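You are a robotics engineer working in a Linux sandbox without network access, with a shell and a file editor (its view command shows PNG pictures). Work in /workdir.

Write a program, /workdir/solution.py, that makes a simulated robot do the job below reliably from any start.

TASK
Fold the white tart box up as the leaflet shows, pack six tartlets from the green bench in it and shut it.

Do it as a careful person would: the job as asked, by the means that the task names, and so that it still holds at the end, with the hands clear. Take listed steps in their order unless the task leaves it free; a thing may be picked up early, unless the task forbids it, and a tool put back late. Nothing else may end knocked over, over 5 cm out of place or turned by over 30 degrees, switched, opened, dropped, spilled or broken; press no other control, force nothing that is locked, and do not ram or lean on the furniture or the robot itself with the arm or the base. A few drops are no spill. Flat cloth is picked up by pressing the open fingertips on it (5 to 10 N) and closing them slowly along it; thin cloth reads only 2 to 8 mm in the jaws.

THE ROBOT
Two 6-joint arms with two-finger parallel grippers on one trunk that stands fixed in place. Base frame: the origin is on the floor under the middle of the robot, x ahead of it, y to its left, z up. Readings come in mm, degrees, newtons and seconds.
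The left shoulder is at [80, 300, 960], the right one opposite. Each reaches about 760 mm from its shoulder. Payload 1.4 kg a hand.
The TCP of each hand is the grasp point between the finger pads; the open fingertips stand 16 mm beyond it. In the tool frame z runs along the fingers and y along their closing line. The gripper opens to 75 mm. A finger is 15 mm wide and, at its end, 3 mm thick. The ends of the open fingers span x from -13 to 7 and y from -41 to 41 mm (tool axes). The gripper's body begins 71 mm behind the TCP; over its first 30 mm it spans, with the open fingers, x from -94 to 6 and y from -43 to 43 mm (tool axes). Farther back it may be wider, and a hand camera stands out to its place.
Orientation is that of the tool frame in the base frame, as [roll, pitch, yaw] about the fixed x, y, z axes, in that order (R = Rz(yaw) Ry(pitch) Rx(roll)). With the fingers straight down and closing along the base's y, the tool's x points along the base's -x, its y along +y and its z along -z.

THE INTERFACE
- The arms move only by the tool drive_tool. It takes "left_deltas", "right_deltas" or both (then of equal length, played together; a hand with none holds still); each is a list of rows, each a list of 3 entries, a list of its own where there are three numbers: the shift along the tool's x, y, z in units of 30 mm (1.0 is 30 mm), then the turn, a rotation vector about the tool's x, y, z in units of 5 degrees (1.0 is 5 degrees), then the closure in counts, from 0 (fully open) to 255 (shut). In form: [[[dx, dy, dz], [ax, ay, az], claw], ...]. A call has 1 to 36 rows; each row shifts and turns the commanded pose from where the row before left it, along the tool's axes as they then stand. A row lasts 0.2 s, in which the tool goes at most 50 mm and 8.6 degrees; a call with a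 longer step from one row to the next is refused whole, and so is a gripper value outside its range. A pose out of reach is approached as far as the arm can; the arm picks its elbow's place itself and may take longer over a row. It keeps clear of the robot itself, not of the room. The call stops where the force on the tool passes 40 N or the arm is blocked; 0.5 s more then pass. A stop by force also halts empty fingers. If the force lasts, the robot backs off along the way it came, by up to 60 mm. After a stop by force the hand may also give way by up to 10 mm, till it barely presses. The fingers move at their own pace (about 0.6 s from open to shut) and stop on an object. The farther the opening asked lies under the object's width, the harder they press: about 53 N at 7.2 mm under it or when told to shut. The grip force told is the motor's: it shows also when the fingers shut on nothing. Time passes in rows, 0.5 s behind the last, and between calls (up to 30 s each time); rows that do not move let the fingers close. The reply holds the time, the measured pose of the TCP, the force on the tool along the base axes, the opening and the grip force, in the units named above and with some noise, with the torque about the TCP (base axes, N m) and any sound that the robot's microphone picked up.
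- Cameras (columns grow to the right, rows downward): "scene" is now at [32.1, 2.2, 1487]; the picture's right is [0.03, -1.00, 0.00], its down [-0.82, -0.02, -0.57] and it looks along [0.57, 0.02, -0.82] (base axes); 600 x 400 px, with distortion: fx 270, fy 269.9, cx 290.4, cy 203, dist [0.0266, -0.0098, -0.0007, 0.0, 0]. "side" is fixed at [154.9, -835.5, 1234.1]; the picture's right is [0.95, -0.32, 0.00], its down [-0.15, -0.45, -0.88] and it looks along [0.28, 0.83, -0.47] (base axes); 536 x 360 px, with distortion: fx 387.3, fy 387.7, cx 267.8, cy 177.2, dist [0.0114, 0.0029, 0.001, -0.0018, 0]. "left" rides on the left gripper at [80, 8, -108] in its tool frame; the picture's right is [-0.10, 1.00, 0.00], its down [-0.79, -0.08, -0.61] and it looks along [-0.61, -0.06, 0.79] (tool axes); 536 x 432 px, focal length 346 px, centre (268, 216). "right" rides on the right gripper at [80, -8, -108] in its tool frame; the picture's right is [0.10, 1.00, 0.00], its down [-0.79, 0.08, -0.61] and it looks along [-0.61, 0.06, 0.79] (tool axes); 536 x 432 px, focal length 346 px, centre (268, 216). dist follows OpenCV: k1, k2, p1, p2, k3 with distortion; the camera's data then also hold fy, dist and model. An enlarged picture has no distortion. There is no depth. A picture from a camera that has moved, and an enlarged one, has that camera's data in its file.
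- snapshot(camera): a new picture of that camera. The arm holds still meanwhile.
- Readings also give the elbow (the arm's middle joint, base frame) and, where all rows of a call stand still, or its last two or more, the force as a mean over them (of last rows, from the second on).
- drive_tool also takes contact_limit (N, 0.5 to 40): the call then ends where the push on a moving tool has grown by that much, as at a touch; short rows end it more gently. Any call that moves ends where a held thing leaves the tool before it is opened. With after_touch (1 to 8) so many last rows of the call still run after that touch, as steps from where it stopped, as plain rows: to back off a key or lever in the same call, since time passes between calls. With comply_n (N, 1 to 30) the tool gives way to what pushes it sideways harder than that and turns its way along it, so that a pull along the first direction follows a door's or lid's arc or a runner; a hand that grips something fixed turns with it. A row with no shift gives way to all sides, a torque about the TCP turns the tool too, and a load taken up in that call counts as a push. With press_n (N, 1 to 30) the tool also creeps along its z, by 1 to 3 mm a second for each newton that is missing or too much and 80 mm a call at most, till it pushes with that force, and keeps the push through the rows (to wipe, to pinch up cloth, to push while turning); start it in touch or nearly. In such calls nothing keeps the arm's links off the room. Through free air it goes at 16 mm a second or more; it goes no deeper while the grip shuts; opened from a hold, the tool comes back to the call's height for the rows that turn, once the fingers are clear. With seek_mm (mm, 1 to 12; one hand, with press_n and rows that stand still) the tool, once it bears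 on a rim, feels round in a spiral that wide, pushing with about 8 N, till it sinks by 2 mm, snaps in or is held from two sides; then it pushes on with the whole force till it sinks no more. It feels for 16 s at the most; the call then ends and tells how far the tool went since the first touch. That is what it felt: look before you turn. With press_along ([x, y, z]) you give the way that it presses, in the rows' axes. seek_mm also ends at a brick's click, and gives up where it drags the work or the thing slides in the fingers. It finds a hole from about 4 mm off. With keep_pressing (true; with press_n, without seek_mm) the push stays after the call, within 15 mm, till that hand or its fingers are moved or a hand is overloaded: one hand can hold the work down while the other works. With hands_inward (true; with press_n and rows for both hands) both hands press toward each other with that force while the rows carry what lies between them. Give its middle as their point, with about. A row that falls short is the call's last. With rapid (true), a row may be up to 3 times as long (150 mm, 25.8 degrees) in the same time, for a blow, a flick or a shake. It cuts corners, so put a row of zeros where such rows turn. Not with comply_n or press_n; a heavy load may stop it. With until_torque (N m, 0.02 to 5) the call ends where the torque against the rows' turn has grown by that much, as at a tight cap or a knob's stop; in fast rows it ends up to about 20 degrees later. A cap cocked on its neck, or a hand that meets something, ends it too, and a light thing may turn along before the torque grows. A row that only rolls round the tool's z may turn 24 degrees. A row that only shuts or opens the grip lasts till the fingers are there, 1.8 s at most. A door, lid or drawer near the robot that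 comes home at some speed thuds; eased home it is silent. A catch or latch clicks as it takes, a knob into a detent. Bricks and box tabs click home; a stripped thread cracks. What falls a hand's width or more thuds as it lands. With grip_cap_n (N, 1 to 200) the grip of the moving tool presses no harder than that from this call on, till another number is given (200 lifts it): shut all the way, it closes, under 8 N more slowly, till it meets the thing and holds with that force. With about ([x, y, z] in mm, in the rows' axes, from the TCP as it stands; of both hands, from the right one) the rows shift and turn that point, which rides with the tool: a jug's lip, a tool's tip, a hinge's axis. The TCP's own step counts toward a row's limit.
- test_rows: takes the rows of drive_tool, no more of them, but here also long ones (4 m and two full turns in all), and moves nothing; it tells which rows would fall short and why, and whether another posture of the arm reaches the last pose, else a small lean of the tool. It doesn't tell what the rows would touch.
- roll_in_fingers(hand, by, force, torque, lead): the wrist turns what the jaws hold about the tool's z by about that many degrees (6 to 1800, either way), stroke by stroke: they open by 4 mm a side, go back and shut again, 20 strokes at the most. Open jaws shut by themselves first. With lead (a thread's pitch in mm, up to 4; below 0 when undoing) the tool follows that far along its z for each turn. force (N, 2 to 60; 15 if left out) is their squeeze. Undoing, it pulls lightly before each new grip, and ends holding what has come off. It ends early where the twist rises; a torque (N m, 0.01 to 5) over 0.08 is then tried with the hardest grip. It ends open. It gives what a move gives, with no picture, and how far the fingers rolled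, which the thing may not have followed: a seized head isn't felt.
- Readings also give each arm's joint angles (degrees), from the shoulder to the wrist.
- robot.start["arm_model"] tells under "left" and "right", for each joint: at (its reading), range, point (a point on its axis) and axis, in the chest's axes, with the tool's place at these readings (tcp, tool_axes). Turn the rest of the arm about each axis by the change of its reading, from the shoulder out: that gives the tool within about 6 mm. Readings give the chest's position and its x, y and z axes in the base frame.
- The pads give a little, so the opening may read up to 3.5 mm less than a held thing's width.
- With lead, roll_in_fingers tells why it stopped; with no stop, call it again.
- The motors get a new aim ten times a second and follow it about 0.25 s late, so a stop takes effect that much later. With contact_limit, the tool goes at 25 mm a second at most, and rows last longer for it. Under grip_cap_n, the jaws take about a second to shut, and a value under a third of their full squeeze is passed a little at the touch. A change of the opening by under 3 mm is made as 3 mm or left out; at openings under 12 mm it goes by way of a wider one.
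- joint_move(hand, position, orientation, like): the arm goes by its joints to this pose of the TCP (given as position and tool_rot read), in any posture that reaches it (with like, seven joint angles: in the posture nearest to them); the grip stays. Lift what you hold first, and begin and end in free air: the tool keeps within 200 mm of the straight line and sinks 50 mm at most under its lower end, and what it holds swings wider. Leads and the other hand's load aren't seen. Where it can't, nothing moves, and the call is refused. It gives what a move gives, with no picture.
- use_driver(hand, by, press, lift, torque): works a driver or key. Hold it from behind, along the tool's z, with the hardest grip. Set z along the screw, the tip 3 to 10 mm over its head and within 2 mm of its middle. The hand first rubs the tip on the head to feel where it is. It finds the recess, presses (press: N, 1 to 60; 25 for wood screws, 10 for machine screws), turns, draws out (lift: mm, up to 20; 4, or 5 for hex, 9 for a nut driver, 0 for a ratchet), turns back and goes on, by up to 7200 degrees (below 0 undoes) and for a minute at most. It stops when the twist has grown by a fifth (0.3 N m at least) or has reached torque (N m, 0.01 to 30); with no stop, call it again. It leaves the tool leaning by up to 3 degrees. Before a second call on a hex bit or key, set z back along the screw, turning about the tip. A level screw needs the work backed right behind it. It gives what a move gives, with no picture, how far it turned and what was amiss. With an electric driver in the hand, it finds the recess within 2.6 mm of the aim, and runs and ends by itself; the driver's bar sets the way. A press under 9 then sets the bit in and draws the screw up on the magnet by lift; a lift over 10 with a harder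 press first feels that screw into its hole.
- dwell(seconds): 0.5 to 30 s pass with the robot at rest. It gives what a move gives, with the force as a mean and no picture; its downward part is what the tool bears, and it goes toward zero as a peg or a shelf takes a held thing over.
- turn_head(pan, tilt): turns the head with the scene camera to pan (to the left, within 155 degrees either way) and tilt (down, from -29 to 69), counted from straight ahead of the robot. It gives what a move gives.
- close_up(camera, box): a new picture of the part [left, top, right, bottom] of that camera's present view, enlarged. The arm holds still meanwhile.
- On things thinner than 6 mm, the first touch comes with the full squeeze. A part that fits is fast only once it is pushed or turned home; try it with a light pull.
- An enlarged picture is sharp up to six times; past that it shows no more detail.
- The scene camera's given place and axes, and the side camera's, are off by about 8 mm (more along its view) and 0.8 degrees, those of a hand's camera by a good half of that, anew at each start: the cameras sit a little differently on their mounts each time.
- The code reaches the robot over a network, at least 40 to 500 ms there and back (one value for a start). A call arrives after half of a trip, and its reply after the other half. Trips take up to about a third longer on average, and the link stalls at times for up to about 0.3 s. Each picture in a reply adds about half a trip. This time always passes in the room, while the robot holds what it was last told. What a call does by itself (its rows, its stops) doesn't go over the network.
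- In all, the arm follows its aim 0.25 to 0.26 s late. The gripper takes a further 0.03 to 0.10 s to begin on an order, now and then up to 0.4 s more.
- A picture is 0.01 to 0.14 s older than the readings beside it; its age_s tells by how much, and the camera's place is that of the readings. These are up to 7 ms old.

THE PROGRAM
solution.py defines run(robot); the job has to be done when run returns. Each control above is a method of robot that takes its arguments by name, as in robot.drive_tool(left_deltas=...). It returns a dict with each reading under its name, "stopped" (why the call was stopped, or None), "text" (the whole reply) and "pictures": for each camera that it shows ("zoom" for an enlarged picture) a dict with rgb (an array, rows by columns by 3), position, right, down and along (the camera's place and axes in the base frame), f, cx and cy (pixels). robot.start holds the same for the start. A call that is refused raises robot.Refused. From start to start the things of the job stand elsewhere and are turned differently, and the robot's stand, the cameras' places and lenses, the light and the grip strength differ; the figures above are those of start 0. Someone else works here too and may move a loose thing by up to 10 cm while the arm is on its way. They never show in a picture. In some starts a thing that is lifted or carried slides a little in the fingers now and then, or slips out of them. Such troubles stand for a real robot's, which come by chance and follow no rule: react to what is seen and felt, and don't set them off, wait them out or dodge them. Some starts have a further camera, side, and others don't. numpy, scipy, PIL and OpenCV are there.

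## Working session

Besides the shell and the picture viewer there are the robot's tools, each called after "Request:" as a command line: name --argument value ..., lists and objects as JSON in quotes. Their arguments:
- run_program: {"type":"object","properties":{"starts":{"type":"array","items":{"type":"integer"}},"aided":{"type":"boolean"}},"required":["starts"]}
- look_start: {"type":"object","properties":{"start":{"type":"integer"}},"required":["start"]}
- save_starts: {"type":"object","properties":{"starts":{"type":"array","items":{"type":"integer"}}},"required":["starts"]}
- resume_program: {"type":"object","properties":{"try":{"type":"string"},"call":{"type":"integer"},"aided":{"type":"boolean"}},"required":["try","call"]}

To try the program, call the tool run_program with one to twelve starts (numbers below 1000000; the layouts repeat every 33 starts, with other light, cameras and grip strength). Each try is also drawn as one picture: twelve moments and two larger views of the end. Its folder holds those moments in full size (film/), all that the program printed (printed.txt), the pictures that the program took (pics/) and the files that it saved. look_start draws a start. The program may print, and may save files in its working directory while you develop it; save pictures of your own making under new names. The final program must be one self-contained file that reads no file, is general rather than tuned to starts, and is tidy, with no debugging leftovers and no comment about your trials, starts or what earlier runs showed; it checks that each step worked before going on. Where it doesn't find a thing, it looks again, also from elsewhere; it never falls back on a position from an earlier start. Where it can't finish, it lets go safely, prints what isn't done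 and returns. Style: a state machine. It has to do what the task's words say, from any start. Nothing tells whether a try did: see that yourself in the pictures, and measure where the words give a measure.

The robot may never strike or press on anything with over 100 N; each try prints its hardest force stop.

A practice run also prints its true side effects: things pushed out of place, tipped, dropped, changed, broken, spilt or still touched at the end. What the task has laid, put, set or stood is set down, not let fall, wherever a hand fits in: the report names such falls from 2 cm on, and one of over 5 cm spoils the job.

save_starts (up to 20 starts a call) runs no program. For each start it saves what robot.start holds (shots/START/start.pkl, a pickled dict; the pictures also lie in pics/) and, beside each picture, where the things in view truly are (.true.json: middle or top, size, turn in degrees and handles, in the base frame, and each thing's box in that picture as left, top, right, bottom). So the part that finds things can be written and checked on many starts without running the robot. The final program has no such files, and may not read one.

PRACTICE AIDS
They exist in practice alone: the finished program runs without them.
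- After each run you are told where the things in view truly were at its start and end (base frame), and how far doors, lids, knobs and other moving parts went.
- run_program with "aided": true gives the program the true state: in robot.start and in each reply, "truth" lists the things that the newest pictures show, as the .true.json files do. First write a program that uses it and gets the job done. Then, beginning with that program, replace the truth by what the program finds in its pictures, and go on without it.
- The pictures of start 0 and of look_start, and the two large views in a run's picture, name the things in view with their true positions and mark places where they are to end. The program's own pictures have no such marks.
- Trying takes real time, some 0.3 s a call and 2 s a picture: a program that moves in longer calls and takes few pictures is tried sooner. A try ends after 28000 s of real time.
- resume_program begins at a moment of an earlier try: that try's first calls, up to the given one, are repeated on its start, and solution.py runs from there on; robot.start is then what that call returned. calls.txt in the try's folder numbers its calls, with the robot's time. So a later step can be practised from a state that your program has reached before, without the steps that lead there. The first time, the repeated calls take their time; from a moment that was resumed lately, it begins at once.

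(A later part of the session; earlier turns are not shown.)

```bash
cd /workdir; cat src/a_geom.py src/b_box.py src/c_eyes.py
```

```text
import re
from collections import namedtuple
from contextlib import suppress
from copy import copy
from functools import partial

import cv2
import numpy as np
from scipy.ndimage import maximum_filter1d, median_filter, minimum_filter1d
from scipy.optimize import least_squares
from scipy.spatial import cKDTree
from scipy.spatial.distance import cdist
from scipy.spatial.transform import Rotation

# ------------------------------------------------------------------ poses (mm, degrees)

UP = np.array([0., 0., 1.])


def unit(v):
    v = np.asarray(v, float)
    return v / np.sqrt(v @ v)


def cross(a, b):
    return np.array([a[1] * b[2] - a[2] * b[1], a[2] * b[0] - a[0] * b[2], a[0] * b[1] - a[1] * b[0]])


def cos(deg):
    return np.cos(np.radians(deg))


def sin(deg):
    return np.sin(np.radians(deg))


def bearing(v):
    return np.degrees(np.arctan2(v[1], v[0]))


def heading(deg):
    return np.array([cos(deg), sin(deg), 0.])


def wrap(deg):
    return (deg + 180) % 360 - 180


def from_rotvec(v):
    return cv2.Rodrigues(np.radians(np.array(v, float)))[0]


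def rotvec(R):
    return np.degrees(Rotation.from_matrix(R).as_rotvec())


def turn(axis, deg):
    return from_rotvec(unit(axis) * deg)


def frame(z, x):
    z = unit(z)
    x = unit(np.asarray(x, float) - z * (z @ np.asarray(x, float)))
    return np.array([x, cross(z, x), z]).T


def pose(point, R):
    T = np.eye(4)
    T[:3, :3] = R
    T[:3, 3] = point
    return T


def shift(x=0., y=0., z=0.):
    return pose([x, y, z], np.eye(3))


def spin(axis, deg):
    return pose([0, 0, 0], turn(axis, deg))


def invert(T):
    return pose(-T[:3, :3].T @ T[:3, 3], T[:3, :3].T)


def apply(T, points):
    return np.asarray(points, float) @ T[:3, :3].T + T[:3, 3]


def apart(A, B):
    """Distance and angle between two poses."""
    return np.linalg.norm(B[:3, 3] - A[:3, 3]), np.degrees(np.arccos(np.clip((np.sum(A[:3, :3] * B[:3, :3]) - 1) / 2, -1, 1)))


def alike(A, B, tolerance):
    distance, angle = apart(A, B)
    return max(distance, 2.7 * angle) < tolerance


def blend(A, B, t):
    return pose(A[:3, 3] + t * (B[:3, 3] - A[:3, 3]), A[:3, :3] @ from_rotvec(t * rotvec(A[:3, :3].T @ B[:3, :3])))


# ------------------------------------------------------------------ the arms as their motors read them

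SIGN = {'left': 1, 'right': -1}
LOWER = np.array([-148., -88, 25, -88, 2, -118])
UPPER = np.array([173., 118, 175, 88, 178, 118])
WRIST = np.array([-44., 0., -166.3])
UPPER_ARM, FOREARM, FOREARM_KINK, WRIST_LINK = 264., 252.2, 13.75, 74.
TIP = 16.


def arm_base(hand):
    return np.array([60., 300. * SIGN[hand], 960.])


def wrist_axes(sign, out, pitch, yaw):
    along = sin(pitch) * out + cos(pitch) * UP
    normal = sin(pitch) * UP - cos(pitch) * out
    return along, normal, turn(sign * normal, yaw - 90) @ frame(along, -normal)


def linkage(hand, q):
    """The tool's pose, and a point on each joint's axis with that axis."""
    sign = SIGN[hand]
    out = heading(-sign * q[0])
    side = cross(UP, out)
    along, normal, R = wrist_axes(sign, out, q[1] + q[2] + q[3], q[4])
    R = R @ turn(UP, -sign * q[5])
    base = arm_base(hand)
    shoulder = base + 20 * out
    elbow = shoulder + UPPER_ARM * (sin(q[1]) * out + cos(q[1]) * UP)
    slope = q[1] + q[2] - FOREARM_KINK
    wrist = elbow + FOREARM * (sin(slope) * out + cos(slope) * UP)
    centre = wrist + WRIST_LINK * along
    return (pose(centre - R @ WRIST, R), np.array([base, shoulder, elbow, wrist, centre, centre]),
            np.array([-sign * UP, side, side, side, sign * normal, -sign * R[:, 2]]))


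def forward(hand, q):
    return linkage(hand, q)[0]


def inverse(hand, T):
    """Joint angles for a pose; out of reach, the elbow's angle comes out negative."""
    sign, R = SIGN[hand], T[:3, :3]
    centre = apply(T, WRIST) - arm_base(hand)
    azimuth = bearing(centre)
    out = heading(azimuth)
    pitch = bearing([R[2, 2], R[:, 2] @ out]) % 360
    yaw = 90 + sign * np.degrees(np.arcsin(np.clip(R[:, 2] @ cross(UP, out), -1, 1)))
    along, _, unrolled = wrist_axes(sign, out, pitch, yaw)
    roll = -sign * bearing(unrolled.T @ R[:, 0])
    span = centre - 20 * out - WRIST_LINK * along
    length, slope = np.linalg.norm(span), bearing([span[2], span @ out])
    if length > UPPER_ARM + FOREARM:
        return np.array([-sign * azimuth, slope, UPPER_ARM + FOREARM - length, 0, yaw, roll])
    bend = np.degrees(np.arccos(max((length ** 2 - UPPER_ARM ** 2 - FOREARM ** 2) / (2 * UPPER_ARM * FOREARM), -1)))
    lift = slope - bearing([UPPER_ARM + FOREARM * cos(bend), FOREARM * sin(bend)])
    return np.array([-sign * azimuth, lift, bend + FOREARM_KINK, pitch - lift - bend - FOREARM_KINK, yaw, roll])


def read_pose(reading, hand):
    return pose(reading[hand + '_position'], Rotation.from_euler('xyz', reading[hand + '_tool_rot'], degrees=True).as_matrix())


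# ------------------------------------------------------------------ the box

BENCH = 750.
CARD = 2.75


def mirrored(half):
    return half + [(-x, y) for x, y in half[::-1]]


def one_side(tag, s):
    def flip(points):
        return [(s * x, y) for x, y in points]
    return {
        tag + ' side': ('floor', (s * 103.5, 0), (s, 0), flip([(103.5, -76.2), (152.1, -76.2), (152.1, 76), (103.5, 76)])),
        tag + ' front ear': (tag + ' side', (s * 103.5, -76.2), (0, -1),
                             flip([(106.5, -76.2), (106.5, -134.7), (140.3, -134.7), (150.2, -114.6), (150.2, -76.2)])),
        tag + ' back ear': (tag + ' side', (s * 103.5, 76), (0, 1),
                            flip([(106.5, 76), (150.2, 76), (150.2, 111.8), (140.2, 131.9), (106.5, 131.9)])),
        tag + ' wing': ('lid', (s * 100, 200), (s, 0),
                        flip([(100, 134), (104.2, 135), (111.6, 137.5), (122.7, 149), (131.7, 162.8), (139.7, 178.7),
                              (139.7, 252.3), (100, 268)])),
    }


# The flat blank: x toward the robot, y toward the lid, the origin under the middle of the floor.
# name: (the panel it hangs on, a point of the crease, the way from the crease into the panel, outline)
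PANELS = {
    'floor': (None, (0, 0), (1, 0), mirrored([(103.5, -79), (103.5, 79)])),
    'front wall': ('floor', (0, -79), (0, -1), mirrored([(105, -128.6), (105, -79)])),
    'wall top': ('front wall', (0, -128.6), (0, -1), mirrored([(101, -134.6), (101, -128.6)])),
    'inner wall': ('wall top', (0, -134.6), (0, -1),
                   mirrored([(39.5, -180.7), (41.5, -183.7), (72, -183.7), (73.5, -180.7), (97.9, -180.7), (101, -134.6)])),
    'back wall': ('floor', (0, 79), (0, 1), mirrored([(103.5, 79), (103.5, 128.6)])),
    'lid': ('back wall', (0, 128.6), (0, 1), mirrored([(100, 128.6), (100, 275.9)])),
    'flap': ('lid', (0, 275.9), (0, 1), mirrored([(93.8, 275.9), (82.6, 315)])),
    **one_side('near', 1), **one_side('far', -1),
}
FRONT = ('front wall', 'inner wall')
LID = ('back wall', 'lid', 'flap')

# A crease's frame on the flat blank: x points into the panel, y along the crease, z off the inner face.
CREASES = {name: pose([*point, CARD / 2], frame(UP, [*way, 0])) for name, (_, point, way, _) in PANELS.items()}
OUTLINES = {name: np.array([(x, y, CARD / 2) for x, y in panel[3]]) for name, panel in PANELS.items()}
WIDTHS = {name: apply(invert(CREASES[name]), OUTLINES[name])[:, 0].max() for name in PANELS}


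def hanging_on(name):
    """A panel and all that moves with it."""
    return [name] + [other for child, panel in PANELS.items() if panel[0] == name for other in hanging_on(child)]


def scatter(name, spacing=14):
    """Points all over a panel of the flat blank."""
    outline = OUTLINES[name]
    rim = [np.linspace(a, b, int(np.linalg.norm(b - a) / spacing) + 1, endpoint=False)
           for a, b in zip(outline, np.roll(outline, -1, 0))]
    (x0, y0, _), (x1, y1, _) = outline.min(0), outline.max(0)
    inside = [(x, y, CARD / 2) for x in np.arange(x0, x1, spacing) for y in np.arange(y0, y1, spacing)
              if cv2.pointPolygonTest(outline[:, :2].astype(np.float32), (x, y), True) > spacing / 2]
    return np.vstack(rim + inside)


SCATTER = {name: scatter(name) for name in PANELS}


class Box:
    """Where the blank lies and how far each of its creases is folded."""

    def __init__(self, place, angles=None):
        self.place = place
        self.angles = {**dict.fromkeys(PANELS, 0.), **(angles or {})}
        self.motions = {'floor': place}

    def bent(self, angles):
        return Box(self.place, {**self.angles, **angles})

    def moved(self, place):
        return Box(place, self.angles)

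    def crease(self, name):
        return self.panel(PANELS[name][0]) @ CREASES[name]

    def panel(self, name):
        """The motion that takes a panel from the flat blank to where it is."""
        if name not in self.motions:
            self.motions[name] = self.crease(name) @ spin([0, -1, 0], self.angles[name]) @ invert(CREASES[name])
        return self.motions[name]

    def points(self, spared=()):
        return np.vstack([apply(self.panel(name), SCATTER[name]) for name in PANELS if name not in spared])


def lying(x, y, yaw):
    return pose([x, y, BENCH], turn(UP, yaw))


def levelled(place):
    return lying(*place[:2, 3], bearing(place[:, 0]))


def sprung(angle):
    """Where a crease comes to rest that was folded this far."""
    return max(0.6 * (angle - 14), 0)


# ------------------------------------------------------------------ seeing the box

NAMES = list(PANELS)
CARRIES = np.array([[other in hanging_on(name) for other in NAMES] for name in NAMES])
CHART_CORNER = np.array([-170, -200])
RIM_SPACING = 8.


def draw_chart():
    """The flat blank at a millimetre a cell; each cell holds the number of its panel, or -1."""
    chart = np.full((530, 340), -1, np.int16)
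    for index, name in enumerate(NAMES):
        cv2.fillPoly(chart, [np.round((OUTLINES[name][:, :2] - CHART_CORNER) * 8).astype(np.int32)], index, shift=3)
    return chart


CHART = draw_chart()


def panel_at(points):
    cells = np.clip(points[..., :2] - CHART_CORNER + .5, 0, np.array(CHART.shape[::-1]) - 1).astype(int)
    return CHART[cells[..., 1], cells[..., 0]]


def rim_marks():
    """Points round each panel: the panel, the point, the way along the rim, the way out, and the panel across a crease."""
    marks = []
    for index, name in enumerate(NAMES):
        outline = OUTLINES[name]
        for a, b in zip(outline, np.roll(outline, -1, 0)):
            length, along = np.linalg.norm(b - a), unit(b - a)
            out = cross(along, UP) * np.sign(cv2.contourArea(outline[:, :2].astype(np.float32), True))
            count = round((length - 4) / RIM_SPACING)
            for t in np.arange(count) + .5:
                point = a + along * (2 + t * (length - 4) / count)
                other = panel_at(point + 2 * out)
                joined = other >= 0 and (PANELS[name][0] == NAMES[other] or PANELS[NAMES[other]][0] == name)
                marks.append((index, point, along, out, other if joined else -1))
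    return [np.array(column) for column in zip(*marks)]


RIM_PANEL, RIM_POINT, RIM_ALONG, RIM_OUT, RIM_JOINED = rim_marks()


def camera_pose(picture):
    return pose(picture['position'], frame(picture['along'], picture['right']))


def sample(image, uv):
    uv = np.asarray(uv, np.float32)
    flat = uv.reshape(-1, uv.shape[-2], 2)
    return cv2.remap(image, flat, None, cv2.INTER_LINEAR).reshape(uv.shape[:-1] + image.shape[2:])


def nudged(T, step):
    """A pose shifted and turned about its own origin, both along the base's axes."""
    return pose(T[:3, 3] + step[:3], from_rotvec(step[3:6]) @ T[:3, :3])


def offset(A, B):
    """The step that nudges A onto B."""
    return np.r_[B[:3, 3] - A[:3, 3], rotvec(B[:3, :3] @ A[:3, :3].T)]


def crowding(uv, way, spacing, darkening):
    """How many rims lie on the same edge of the picture as each rim point."""
    i, j = cKDTree(uv).query_pairs(np.percentile(spacing, 90) + 1, output_type='ndarray').T
    step, facing = uv[j] - uv[i], (way[i] * way[j]).sum(1)
    beside, ahead = (step * way[i]).sum(1), (step[:, 0] * way[i, 1] - step[:, 1] * way[i, 0]) / spacing[i, 0]
    share = np.clip(2 - np.abs(beside) / 2.5, 0, 1) * np.clip(1 - np.abs(ahead), 0, 1)
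    share *= (np.abs(facing) > .9) & (facing * darkening[i] * darkening[j] >= 0)
    return 1 + np.bincount(np.r_[i, j], np.r_[share, share], len(uv))


class Lens:
    """Where a camera stands and how it maps points to pixels."""

    def __init__(self, picture, camera):
        self.camera, self.f, self.centre = camera, picture['f'], np.array([picture['cx'], picture['cy']])
        self.size = np.array(picture['rgb'].shape[1::-1])

    def project(self, points):
        local = (points - self.camera[:3, 3]) @ self.camera[:3, :3]
        return self.centre + self.f * local[..., :2] / np.maximum(local[..., 2:], 1)


class View(Lens):
    """A picture without distortion."""

    def __init__(self, picture, camera):
        super().__init__(picture, camera)
        colour = cv2.GaussianBlur(picture['rgb'].astype(np.float32), (0, 0), .9) + 8
        light = colour.min(2)
        self.colour = np.log(colour)
        self.slope = np.dstack(np.gradient(light)[::-1]) / cv2.blur(cv2.dilate(light, np.ones((11, 11))), (5, 5))[..., None]
        self.open = np.zeros(light.shape, np.float32)
        self.open[4:-4, 4:-4] = 1

    def plan(self, xs, ys, height):
        """How green, how red and how light a level grid of points is, and whether each is in sight."""
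        uv = self.project(np.stack(np.meshgrid(xs, ys, height, indexing='ij'), -1)[:, :, 0])
        red, green, blue = sample(self.colour, uv).transpose(2, 0, 1)
        return green - (red + blue) / 2, red - green, green, sample(self.open, uv) > .5

    def hide(self, balls):
        for *middle, radius in balls:
            depth = (middle - self.camera[:3, 3]) @ self.camera[:3, 2]
            if depth > radius:
                cv2.circle(self.open, self.project(np.array(middle)).astype(int).tolist(), int(self.f * (radius + 7) / depth), 0, -1)

    def rims(self, box):
        """The points of the box's rims that this camera sees, and how each of them should look."""
        motions = np.array([box.panel(name) for name in NAMES])
        turns, places, eye = motions[:, :3, :3], motions[:, :3, 3], self.camera[:3, 3]
        points, along, out = (np.einsum('nij,nj->ni', turns[RIM_PANEL], v) for v in (RIM_POINT, RIM_ALONG, RIM_OUT))
        points, normal = points + places[RIM_PANEL], turns[RIM_PANEL, :, 2]
        back = eye - points
        back /= np.linalg.norm(back, axis=1)[:, None]
        across = np.cross(along, back)
        length = np.linalg.norm(across, axis=1)
        across *= (np.sign((across * out).sum(1) + 1e-9) / length)[:, None]
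        face = normal * np.sign((normal * back).sum(1))[:, None] * CARD / 2
        eyes = np.einsum('pji,pj->pi', turns, eye - places)

        def pierced(targets):
            """How far before the targets their lines of sight pass through each panel; -inf where they miss it."""
            rays = (targets - eye) @ turns
            part = (CARD / 2 - eyes[:, 2:]) / (rays[..., 2] + 1e-9)
            hit = panel_at(eyes[:, None] + rays * part[..., None]) == np.arange(len(NAMES))[:, None]
            hit[RIM_PANEL, np.arange(len(targets))] = False
            return np.where(hit, (1 - part) * np.linalg.norm(targets - eye, axis=1), -np.inf).max(0)

        beside = pierced(points + 4 * across)
        cut, backed = RIM_JOINED < 0, beside > -np.inf
        folded = (normal * turns[RIM_JOINED, :, 2]).sum(1) < cos(30)
        seen = (pierced(points + face - across) < 2.5) & (cut | folded) & ((beside < 4) | ~cut)
        edge_on = (out * back).sum(1) > .4
        kinds = [(seen & ~backed, 1, 1, 1.), (seen & backed & cut & edge_on, 1, 1, .8), (seen & backed & cut & edge_on, -1, -1, .8),
                 (seen & backed & cut & ~edge_on, 1, 0, .6), (seen & backed & ~cut, 1, 0, .25)]
        index = np.concatenate([np.flatnonzero(kind[0]) for kind in kinds])
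        side, darkening, weight = np.repeat([kind[1:] for kind in kinds], [kind[0].sum() for kind in kinds], axis=0).T
        points = points[index] + face[index] * side[:, None]
        uv = self.project(points)
        way = self.project(points + RIM_SPACING * along[index]) - uv
        spacing = np.linalg.norm(way, axis=1)[:, None]
        way = np.c_[way[:, 1], -way[:, 0]] / spacing
        way *= np.sign(((self.project(points + across[index]) - uv) * way).sum(1))[:, None]
        weight = weight * length[index] / crowding(uv, way, spacing, darkening)
        return dict(panel=RIM_PANEL[index], points=points, uv=uv, way=way, darkening=darkening, weight=weight)

    def contrast(self, rims, steps):
        """How well, from 0 to 1, the picture shows each rim point so many pixels farther out."""
        spots = rims['uv'][:, None] + rims['way'][:, None] * np.asarray(steps)[:, None]
        fall = -(sample(self.slope, spots) * rims['way'][:, None]).sum(2)
        sign = rims['darkening'][:, None]
        fall = np.maximum(np.where(sign == 0, np.abs(fall), sign * fall), 0)
        return fall / (fall + np.where(sign == 0, .022, .04)) * sample(self.open, spots)

    def agreement(self, box, slack=2):
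        """How much of the box the picture bears out, and how much of it should show."""
        rims = self.rims(box)
        weight = rims['weight'] * sample(self.open, rims['uv'])
        return weight @ (self.contrast(rims, np.arange(-slack, slack + 1)).max(1) - .35), weight.sum()

    def shifted(self, box, reach):
        """The best agreement that a shift of the box over the bench gives, and the box so shifted."""
        rims = {key: value[::2] for key, value in self.rims(box).items()}
        angle, wide = np.degrees(np.arctan2(rims['way'][:, 1], rims['way'][:, 0])), np.ones((5, 5), np.uint8)
        steps = np.arange(-reach, reach + 1, min(4, 3.5 * np.linalg.norm(box.place[:3, 3] - self.camera[:3, 3]) / self.f + .8))
        moves = np.stack(np.meshgrid(steps, steps, 0.), -1).reshape(-1, 3)
        total = np.zeros(len(moves))
        for sector in range(0, 360, 30):
            chosen = (np.abs(wrap(angle - sector)) <= 15) & (rims['darkening'] > 0)
            if chosen.any():
                fall = cv2.dilate(np.maximum(self.slope @ -heading(sector)[:2].astype(np.float32), 0), wide)
                votes = (fall / (fall + .04) - .35) * self.open
                total += sample(votes, self.project(rims['points'][chosen] + moves[:, None])) @ rims['weight'][chosen]
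        return total.max(), box.moved(shift(*moves[total.argmax()]) @ box.place)

    def fit(self, box, expected, spread, ranges=(8, 6, 4, 3, 2, 2)):
        """Draws the box onto the picture's edges. spread: how far the six of its place and each angle may be from the expected."""
        for reach in ranges:
            rims = self.rims(box)
            steps = np.arange(-reach - 1, reach + 1.1, .5)
            contrast = self.contrast(rims, steps)
            peaks = (contrast[:, 1:-1] >= contrast[:, :-2]) & (contrast[:, 1:-1] > contrast[:, 2:])
            at = (peaks * contrast[:, 1:-1] * (1 - .3 * (steps[1:-1] / (reach + 1)) ** 2)).argmax(1)
            before, peak, after = (contrast[np.arange(len(at)), at + i] for i in range(3))
            miss = steps[at + 1] + np.clip((before - after) / np.minimum(before - 2 * peak + after, -1e-6), -1, 1) / 4
            trust = rims['weight'] * np.clip(peak - .3, 0, .5) * peaks.any(1) * (contrast[:, 1:-1].max(1) > 0)
            points = rims['points']
            ways = [np.tile(axis, (len(points), 1)) for axis in np.eye(3)]
            ways += [np.radians(np.cross(axis, points - box.place[:3, 3])) for axis in np.eye(3)]
            for index, name in enumerate(NAMES[1:], 1):
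                crease = box.crease(name)
                ways.append(np.radians(np.cross(points - crease[:3, 3], crease[:3, 1])) * CARRIES[index, rims['panel'], None])
            slopes = ((self.project(points + np.array(ways)) - rims['uv']) * rims['way']).sum(2).T
            astray = np.r_[offset(box.place, expected.place), [expected.angles[name] - box.angles[name] for name in NAMES[1:]]]
            step = np.zeros(len(spread))
            for softness in reach, reach / 2, reach / 3, reach / 3:
                weights = trust / (1 + ((miss - slopes @ step) / softness) ** 2) / (reach / 2) ** 2
                doubt = np.linalg.inv(slopes.T * weights @ slopes + np.diag(spread ** -2.))
                step = doubt @ (slopes.T * weights @ miss + astray / spread ** 2)
            box = Box(nudged(box.place, step), {name: box.angles[name] + more for name, more in zip(NAMES[1:], step[6:])})
        return box, doubt
```

```bash
cd /workdir; cat src/d_rig.py
```

```text
# ------------------------------------------------------------------ moving the arms

OPEN = 75.
STIFFNESS = np.radians([80, 80, 80, 10, 10, 10])
FRICTION = {'left': [.35, .3, .45, 1.25, 1.15, .85], 'right': [.46, .3, .45, 1.35, .98, 1.02]}
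LOAD_FRICTION = np.array([0, 3.4, 2.4, 0, 0, 0]) / 1000
SAG = np.array([0, -.09, -.3, .03, -.05, 0])
COMMAND_RANGE = (LOWER + [.4, .4, -5, .4, .4, .4], UPPER - .4)
# The robot's deck reaches this far (x, y, z); right of NEIGHBOURS (y, z) other things stand on the bench.
DECK = np.array([162., 430., 895.])
NEIGHBOURS = (-610., 870.)
WRIST_BALLS = [(68, 76, 35), (76, 27, 37), (0, 0, 54)]
FOREARM_BALLS = [(70, -45, 32), (85, 0, 28), (120, -45, 40), (170, -50, 60)]
FINGER_BALLS = 10
CELL = 4.
PLAN_X, PLAN_Y = np.arange(120, 900, CELL), np.arange(-800, 560, CELL)
FENCE_LEAN = .5


class Setback(Exception):
    """A step did not go as planned."""


def hand_hull(width):
    """Corner points of the hand behind its fingertips; the last eight are the camera's."""
    finger = [(6, 26, -55), (6, 26, -71), (-97, 26, -71), (-97, 8, -58), (-56, 12, -40), (-56, 0, -40)]
    points = [(x, side * (width / 2 + y), z) for side in (1, -1) for x, y, z in finger]
    points += [(x, y, z) for x in (-94, 6) for y in (-43, 43) for z in (-71, -101)]
    points += [(-44 + 31 * cos(a), 31 * sin(a), z) for a in range(0, 360, 45) for z in (-135, -200)]
    points += [(80 + x, y, -108 + z) for x in (-18, 18) for y in (-24, 24) for z in (-18, 18)]
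    return np.array(points, float)


def hand_balls(width):
    """Balls (x, y, z, radius) that cover the hand, those of the fingers first."""
    finger = [(-2, 2, 8, 9), (-6, 3, -10, 13), (-14, 3, -30, 19), (-30, 3, -48, 22), (-59, 0, -73, 33)]
    body = [(-25, 0, -86, 38), (-67, 0, -88, 43), (-42, 0, -130, 31), (-42, 0, -169, 28), (35, 0, -122, 14), (85, 0, -114, 24)]
    return np.array([(x, side * (width / 2 + y), z, r) for side in (1, -1) for x, y, z, r in finger] + body, float)


def joint_room(q):
    return min((q - LOWER).min(), (UPPER - q).min())


def gap_between(a, b):
    return (cdist(a[:, :3], b[:, :3]) - a[:, 3, None] - b[:, 3]).min()


def best(candidates, score, what):
    """The candidate with the highest score; a score of None rules one out."""
    scored = [(value, i) for i, candidate in enumerate(candidates) if (value := score(candidate)) is not None]
    if not scored:
        raise Setback(f'no pose of the hand will do for {what}')
    return candidates[max(scored)[1]]


def fingertips(point, x, z=(0, 0, -1)):
    """The tool's pose with the middle of its fingertips at this point."""
    return pose(point, frame(z, x)) @ shift(z=-TIP)


def row(A, B, width):
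    step = invert(A) @ B
    return [(step[:3, 3] / 30).tolist(), (rotvec(step[:3, :3]) / 5).tolist(), float(np.clip(255 * (1 - width / OPEN), 0, 255))]


class Arm:
    """One arm: where its tool truly is, and the commands that make up for its soft, rubbing joints."""

    def __init__(self, hand, reading):
        self.hand = hand
        self.offsets = np.zeros(6)
        self.mount = np.eye(4)
        self.fence = np.full(len(PLAN_Y), PLAN_X[-1])
        self.way_down, self.adrift = None, True
        self.width = reading[hand + '_grip_width']
        self.read(reading)
        self.anchor(read_pose(reading, hand))

    def read(self, reading):
        self.joints = inverse(self.hand, read_pose(reading, self.hand))
        self.opening = reading[self.hand + '_grip_width']
        self.squeeze = reading[self.hand + '_gripper_force']

    def anchor(self, command):
        """Starts afresh from a commanded pose that is known."""
        self.command = command
        self.goal = self.joints.copy()
        self.way = np.clip((inverse(self.hand, command) - self.joints - SAG) / self.band(self.joints), -1, 1)
        self.push, self.trim = np.zeros(3), np.zeros((2, 6))

    def place(self, q):
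        return self.mount @ forward(self.hand, q + self.offsets)

    def solve(self, T):
        return inverse(self.hand, invert(self.mount) @ T) - self.offsets

    @property
    def pose(self):
        return self.place(self.joints)

    @property
    def aim(self):
        return self.place(self.goal)

    def band(self, q):
        """How far each joint trails its command."""
        T, points, axes = linkage(self.hand, q)
        lever = apply(T, [-30, 0, -110]) - points
        return FRICTION[self.hand] + LOAD_FRICTION * np.abs(lever[:, 1] * axes[:, 0] - lever[:, 0] * axes[:, 1])

    def lead(self, T, push):
        """The command under which the tool moves on to T and pushes with this force at its fingertips."""
        q = self.solve(T)
        self.way = np.clip(self.way + (q - self.goal) / .15, -1, 1)
        self.goal, self.push = q, push
        ahead = (self.band(q) + np.where(self.way > 0, *self.trim)) * self.way
        return forward(self.hand, np.clip(q + SAG + ahead + self.give(q) @ push, *COMMAND_RANGE))

    def give(self, q):
        """How far each joint gives per newton on the fingertips."""
        tool, points, axes = linkage(self.hand, q)
        return np.cross(axes, apply(tool, [0, 0, TIP]) - points) / 1000 / STIFFNESS[:, None]

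    def lag(self):
        """The further push that would bring the tool to its aim."""
        return np.linalg.lstsq(self.give(self.goal), self.goal - self.joints, rcond=None)[0]

    def cover(self, q, width):
        """Balls that cover the arm at these joint angles, as the motors reckon it."""
        T, (_, shoulder, elbow, wrist, centre, _), axes = linkage(self.hand, q)
        hand = hand_balls(width)
        hand[:, :3] = apply(T, hand[:, :3])
        links = [[*(wrist + a * unit(end - wrist) + b * cross(unit(end - wrist), axes[3])), radius]
                 for end, balls in ((centre, WRIST_BALLS), (elbow, FOREARM_BALLS)) for a, b, radius in balls]
        return np.vstack([hand, links, np.c_[np.linspace(elbow, shoulder, 4), np.full(4, 50.)]])

    def balls(self, T, width):
        """Balls that cover the arm where it truly is."""
        balls = self.cover(self.solve(T) + self.offsets, width)
        return np.c_[apply(self.mount, balls[:, :3]), balls[:, 3]]

    def sweep(self, path, width):
        path = [item if isinstance(item, tuple) else (item, width) for item in path]
        return np.vstack([self.cover(self.solve(T), opening) for T, opening in path])

    def room(self, T, width, rival=None, things=None):
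        """A rough margin (degrees, or some mm) of a pose to the joints' limits, the robot, the room, the other arm and things."""
        q = self.solve(T)
        room = joint_room(q)
        if room < 0:
            return room
        corners, (tool, (_, shoulder, elbow, *_), _) = hand_hull(width), linkage(self.hand, q)
        (x, y, z), read = apply(T, corners).T, apply(tool, corners)
        robot = min((np.abs(read) - DECK).max(1).min(), np.hypot(x, y).min() - 90,
                    cdist(read, [shoulder, (shoulder + elbow) / 2, elbow]).min() - 65)
        fence = np.interp(y, PLAN_Y, self.fence) + FENCE_LEAN * (z - BENCH) - x
        aside = np.maximum(y - NEIGHBOURS[0], z - NEIGHBOURS[1])
        room = min(room, robot / 2 + 3, (z.min() - BENCH - CARD) / 2 + 2, fence.min() / 4, aside.min() / 4)
        if rival is not None and room >= 0:
            room = min(room, gap_between(self.cover(q, width), rival) / 3)
        if things is not None and len(things) and room >= 0:
            room = min(room, gap_between(self.balls(T, width), things) / 3)
        return room

    def leeway(self, path, width, rival=None, things=None):
        """The least room along a path of poses, or of (pose, opening) pairs."""
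        least = np.inf
        for item in path:
            least = min(least, self.room(*(item if isinstance(item, tuple) else (item, width)), rival, things))
            if least < 0:
                break
        return least


class Rig:
    """The robot's two arms."""

    def __init__(self, robot):
        self.robot = robot
        self.reading = robot.start
        self.clicks = 0
        self.left, self.right = Arm('left', robot.start), Arm('right', robot.start)

    def partner(self, arm):
        return self.left if arm is self.right else self.right

    def other(self, arm):
        """Balls that cover the other arm."""
        other = self.partner(arm)
        return other.cover(other.goal, other.width)

    def take(self, reading):
        self.reading = reading
        self.clicks += sum(line.count('click') for line in reading['text'].splitlines() if line.startswith('heard'))
        self.left.read(reading)
        self.right.read(reading)

    def send(self, arm, commands, yielding=False, **options):
        """Drives through (commanded pose, opening) pairs. With yielding, card that leaves the fingers is no reason to stop."""
        while commands:
            steps = [(arm.command, 0)]
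            for T, width in commands:
                start = steps[-1][0]
                distance, angle = apart(start, T)
                count = int(max(distance / 48, angle / 8.3)) + 1
                steps += [(blend(start, T, (i + 1) / count), width) for i in range(count)]
            rows = [row(A, B, width) for (A, _), (B, width) in zip(steps, steps[1:37])]
            self.take(self.robot.drive_tool(**{arm.hand + '_deltas': rows}, **options))
            arm.command, commands, stopped = steps[len(rows)][0], steps[len(rows) + 1:], self.reading['stopped']
            if stopped and yielding and 'held thing left' in stopped:
                other = self.partner(arm)
                holding = [(other.command, other.width)]
                for each in arm, other:
                    each.command, each.adrift = read_pose(self.reading, each.hand), True
                self.send(other, holding, yielding=True)
                commands = steps[int(re.search(r'\d+', stopped)[0]):]
            elif stopped or 'out of reach' in self.reading['text']:
                for each in self.left, self.right:
                    each.anchor(read_pose(self.reading, each.hand))
                    each.adrift = True
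                raise Setback(stopped or 'a row fell short')

    def bearable(self, arm, points):
        """The share of their push that (pose, opening, push) points can have before the command would lie in the robot itself."""
        for share in 1, .9, .8, .7, .6, .5:
            twin = copy(arm)
            steps = [(arm.command, 0)] + [(twin.lead(T, 1.1 * share * push), width) for T, width, push in points[:36]]
            rows = [row(A, B, width) for (A, _), (B, width) in zip(steps, steps[1:])]
            if 'fall short' not in self.robot.test_rows(**{arm.hand + '_deltas': rows})['text']:
                return share
        return .4

    def move(self, arm, path, width=None, push=None, step=25, twist=6, rest=1, **options):
        """Takes the tool along true poses; an item of the path may also be (pose, opening) or (pose, opening, push)."""
        if width is not None:
            arm.width = width
        last = (arm.aim, arm.width, arm.push)
        points = []
        for item in path if isinstance(path, list) else [path]:
            T, opening, force = (*item, None)[:3] if isinstance(item, tuple) else (item, None, None)
            opening = last[1] if opening is None else opening
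            force = np.array(force if force is not None else last[2] if push is None else push, float)
            distance, angle = apart(last[0], T)
            count = int(max(distance / step, angle / twist, np.linalg.norm(force - last[2]) / 3) - 1e-6) + 1
            points += [(blend(last[0], T, t), last[1] + t * (opening - last[1]), last[2] + t * (force - last[2]))
                       for t in np.arange(1, count + 1) / count]
            last = (T, opening, force)
        if min(joint_room(arm.solve(T)) for T, _, _ in points) < .5:
            raise Setback('a pose is out of reach')
        share = self.bearable(arm, points) if np.linalg.norm(last[2]) > 5 else 1
        log(*['  share', arm.hand, share] * (share < 1))
        commands = [(arm.lead(T, share * force), opening) for T, opening, force in points]
        arm.width = last[1]
        self.send(arm, commands + commands[-1:] * rest, **options)

    def track(self, arm, path, most, **options):
        """Follows a path under a load, item by item, pushing as hard as the lag shows to be needed, up to most."""
        for item in path:
            push = arm.push + .8 * arm.lag()
            self.move(arm, [item], push=push * min(1, most / max(np.linalg.norm(push), 1e-6)), **options)

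    def jump(self, arm, T):
        """Goes by the joints to a pose in free air, which also makes the commanded pose known again."""
        q = arm.solve(T)
        command = forward(arm.hand, q)
        self.take(self.robot.joint_move(
            hand=arm.hand, position=command[:3, 3].tolist(), like=np.insert(q, 2, 0).tolist(),
            orientation=Rotation.from_matrix(command[:3, :3]).as_euler('xyz', degrees=True).tolist()))
        arm.anchor(command)
        arm.adrift = False

    def settle(self, arm, tries=2):
        """Works off what is left of the joints' lag in free air, and trims their lead for the moves that follow."""
        for _ in range(tries):
            error, band = arm.goal - arm.joints, arm.band(arm.goal)
            self.note(arm, error, band)
            if np.abs(error / [1, 1, 1, 2, 2, 3]).max() < .12:
                return
            lacking = np.where(np.abs(arm.way) > .9, error * np.sign(arm.way), 0)
            arm.trim += np.where([arm.way > 0, arm.way < 0], lacking, np.minimum(lacking, 0))
            arm.trim = np.clip(arm.trim, -.8 * band, .8 * band)
            arm.way = np.where((lacking <= 0) & (np.abs(error) > .08), np.sign(error), arm.way)
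            T = arm.lead(arm.aim, arm.push)
            self.send(arm, [(blend(arm.command, T, .5), arm.width), (T, arm.width), (T, arm.width)])

    def route(self, arm, corners):
        """Poses on the way through these, going evenly by the joints."""
        poses = []
        for A, B in zip(corners, corners[1:]):
            distance, angle = apart(A, B)
            count = int(max(distance / 32, angle / 6.5)) + 1
            poses += [arm.place(q) for q in np.linspace(arm.solve(A), arm.solve(B), count + 1)[1:]]
        return poses

    def detours(self, arm, start, goal):
        """Corners of ways from start to goal: straight, over the top, then ever more roundabout."""
        for here, there in (0, 0), (40, 0), (0, 40), (40, 40), (90, 40), (40, 90), (90, 90), (150, 150):
            yield [shift(z=here) @ start] * (here > 0) + [shift(z=there) @ goal] * (there > 0) + [goal]
        dice = np.random.default_rng(0)
        for spread in np.linspace(.3, 1.5, 300):
            first, last = (shift(*dice.normal(0, 25 * spread, 2), dice.uniform(0, 90)) @ T @ shift(z=-dice.uniform(0, 50))
                           for T in (start, goal))
            middle = (arm.solve(start) + arm.solve(goal)) / 2 + dice.normal([0, -12, 0, 0, 0, 0], spread * np.array([20, 12, 15, 25, 25, 25]))
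            yield [first, arm.place(np.clip(middle, LOWER + 5, UPPER - 5)), last, goal]

    def travel(self, arm, T, width, things):
        """Goes through free air to T, clear of the other arm and of things (balls)."""
        other, start, widest = self.other(arm), arm.aim, max(width, arm.width)
        ends = [(E, arm.room(E, widest, other), gap_between(arm.balls(E, widest), things)) for E in (start, T)]

        def clear(P):
            slack = [(room + apart(P, E)[0] / 20 - 1, gap + apart(P, E)[0] / 8 - 4) for E, room, gap in ends]
            room, gap = np.min(slack + [(4, 10)], axis=0)
            return (joint_room(arm.solve(P)) > .6 and arm.room(P, widest, other) >= room
                    and gap_between(arm.balls(P, widest), things) >= gap)

        for corners in self.detours(arm, start, T):
            if all(clear(C) for C in corners):
                poses = self.route(arm, [start] + corners)
                if all(clear(P) for P in poses):
                    arm.trim[:] = 0
                    return self.move(arm, poses, width=width, push=(0, 0, 0), step=45, twist=8, rest=0, grip_cap_n=200)
        raise Setback('there is no clear way for the hand')
```

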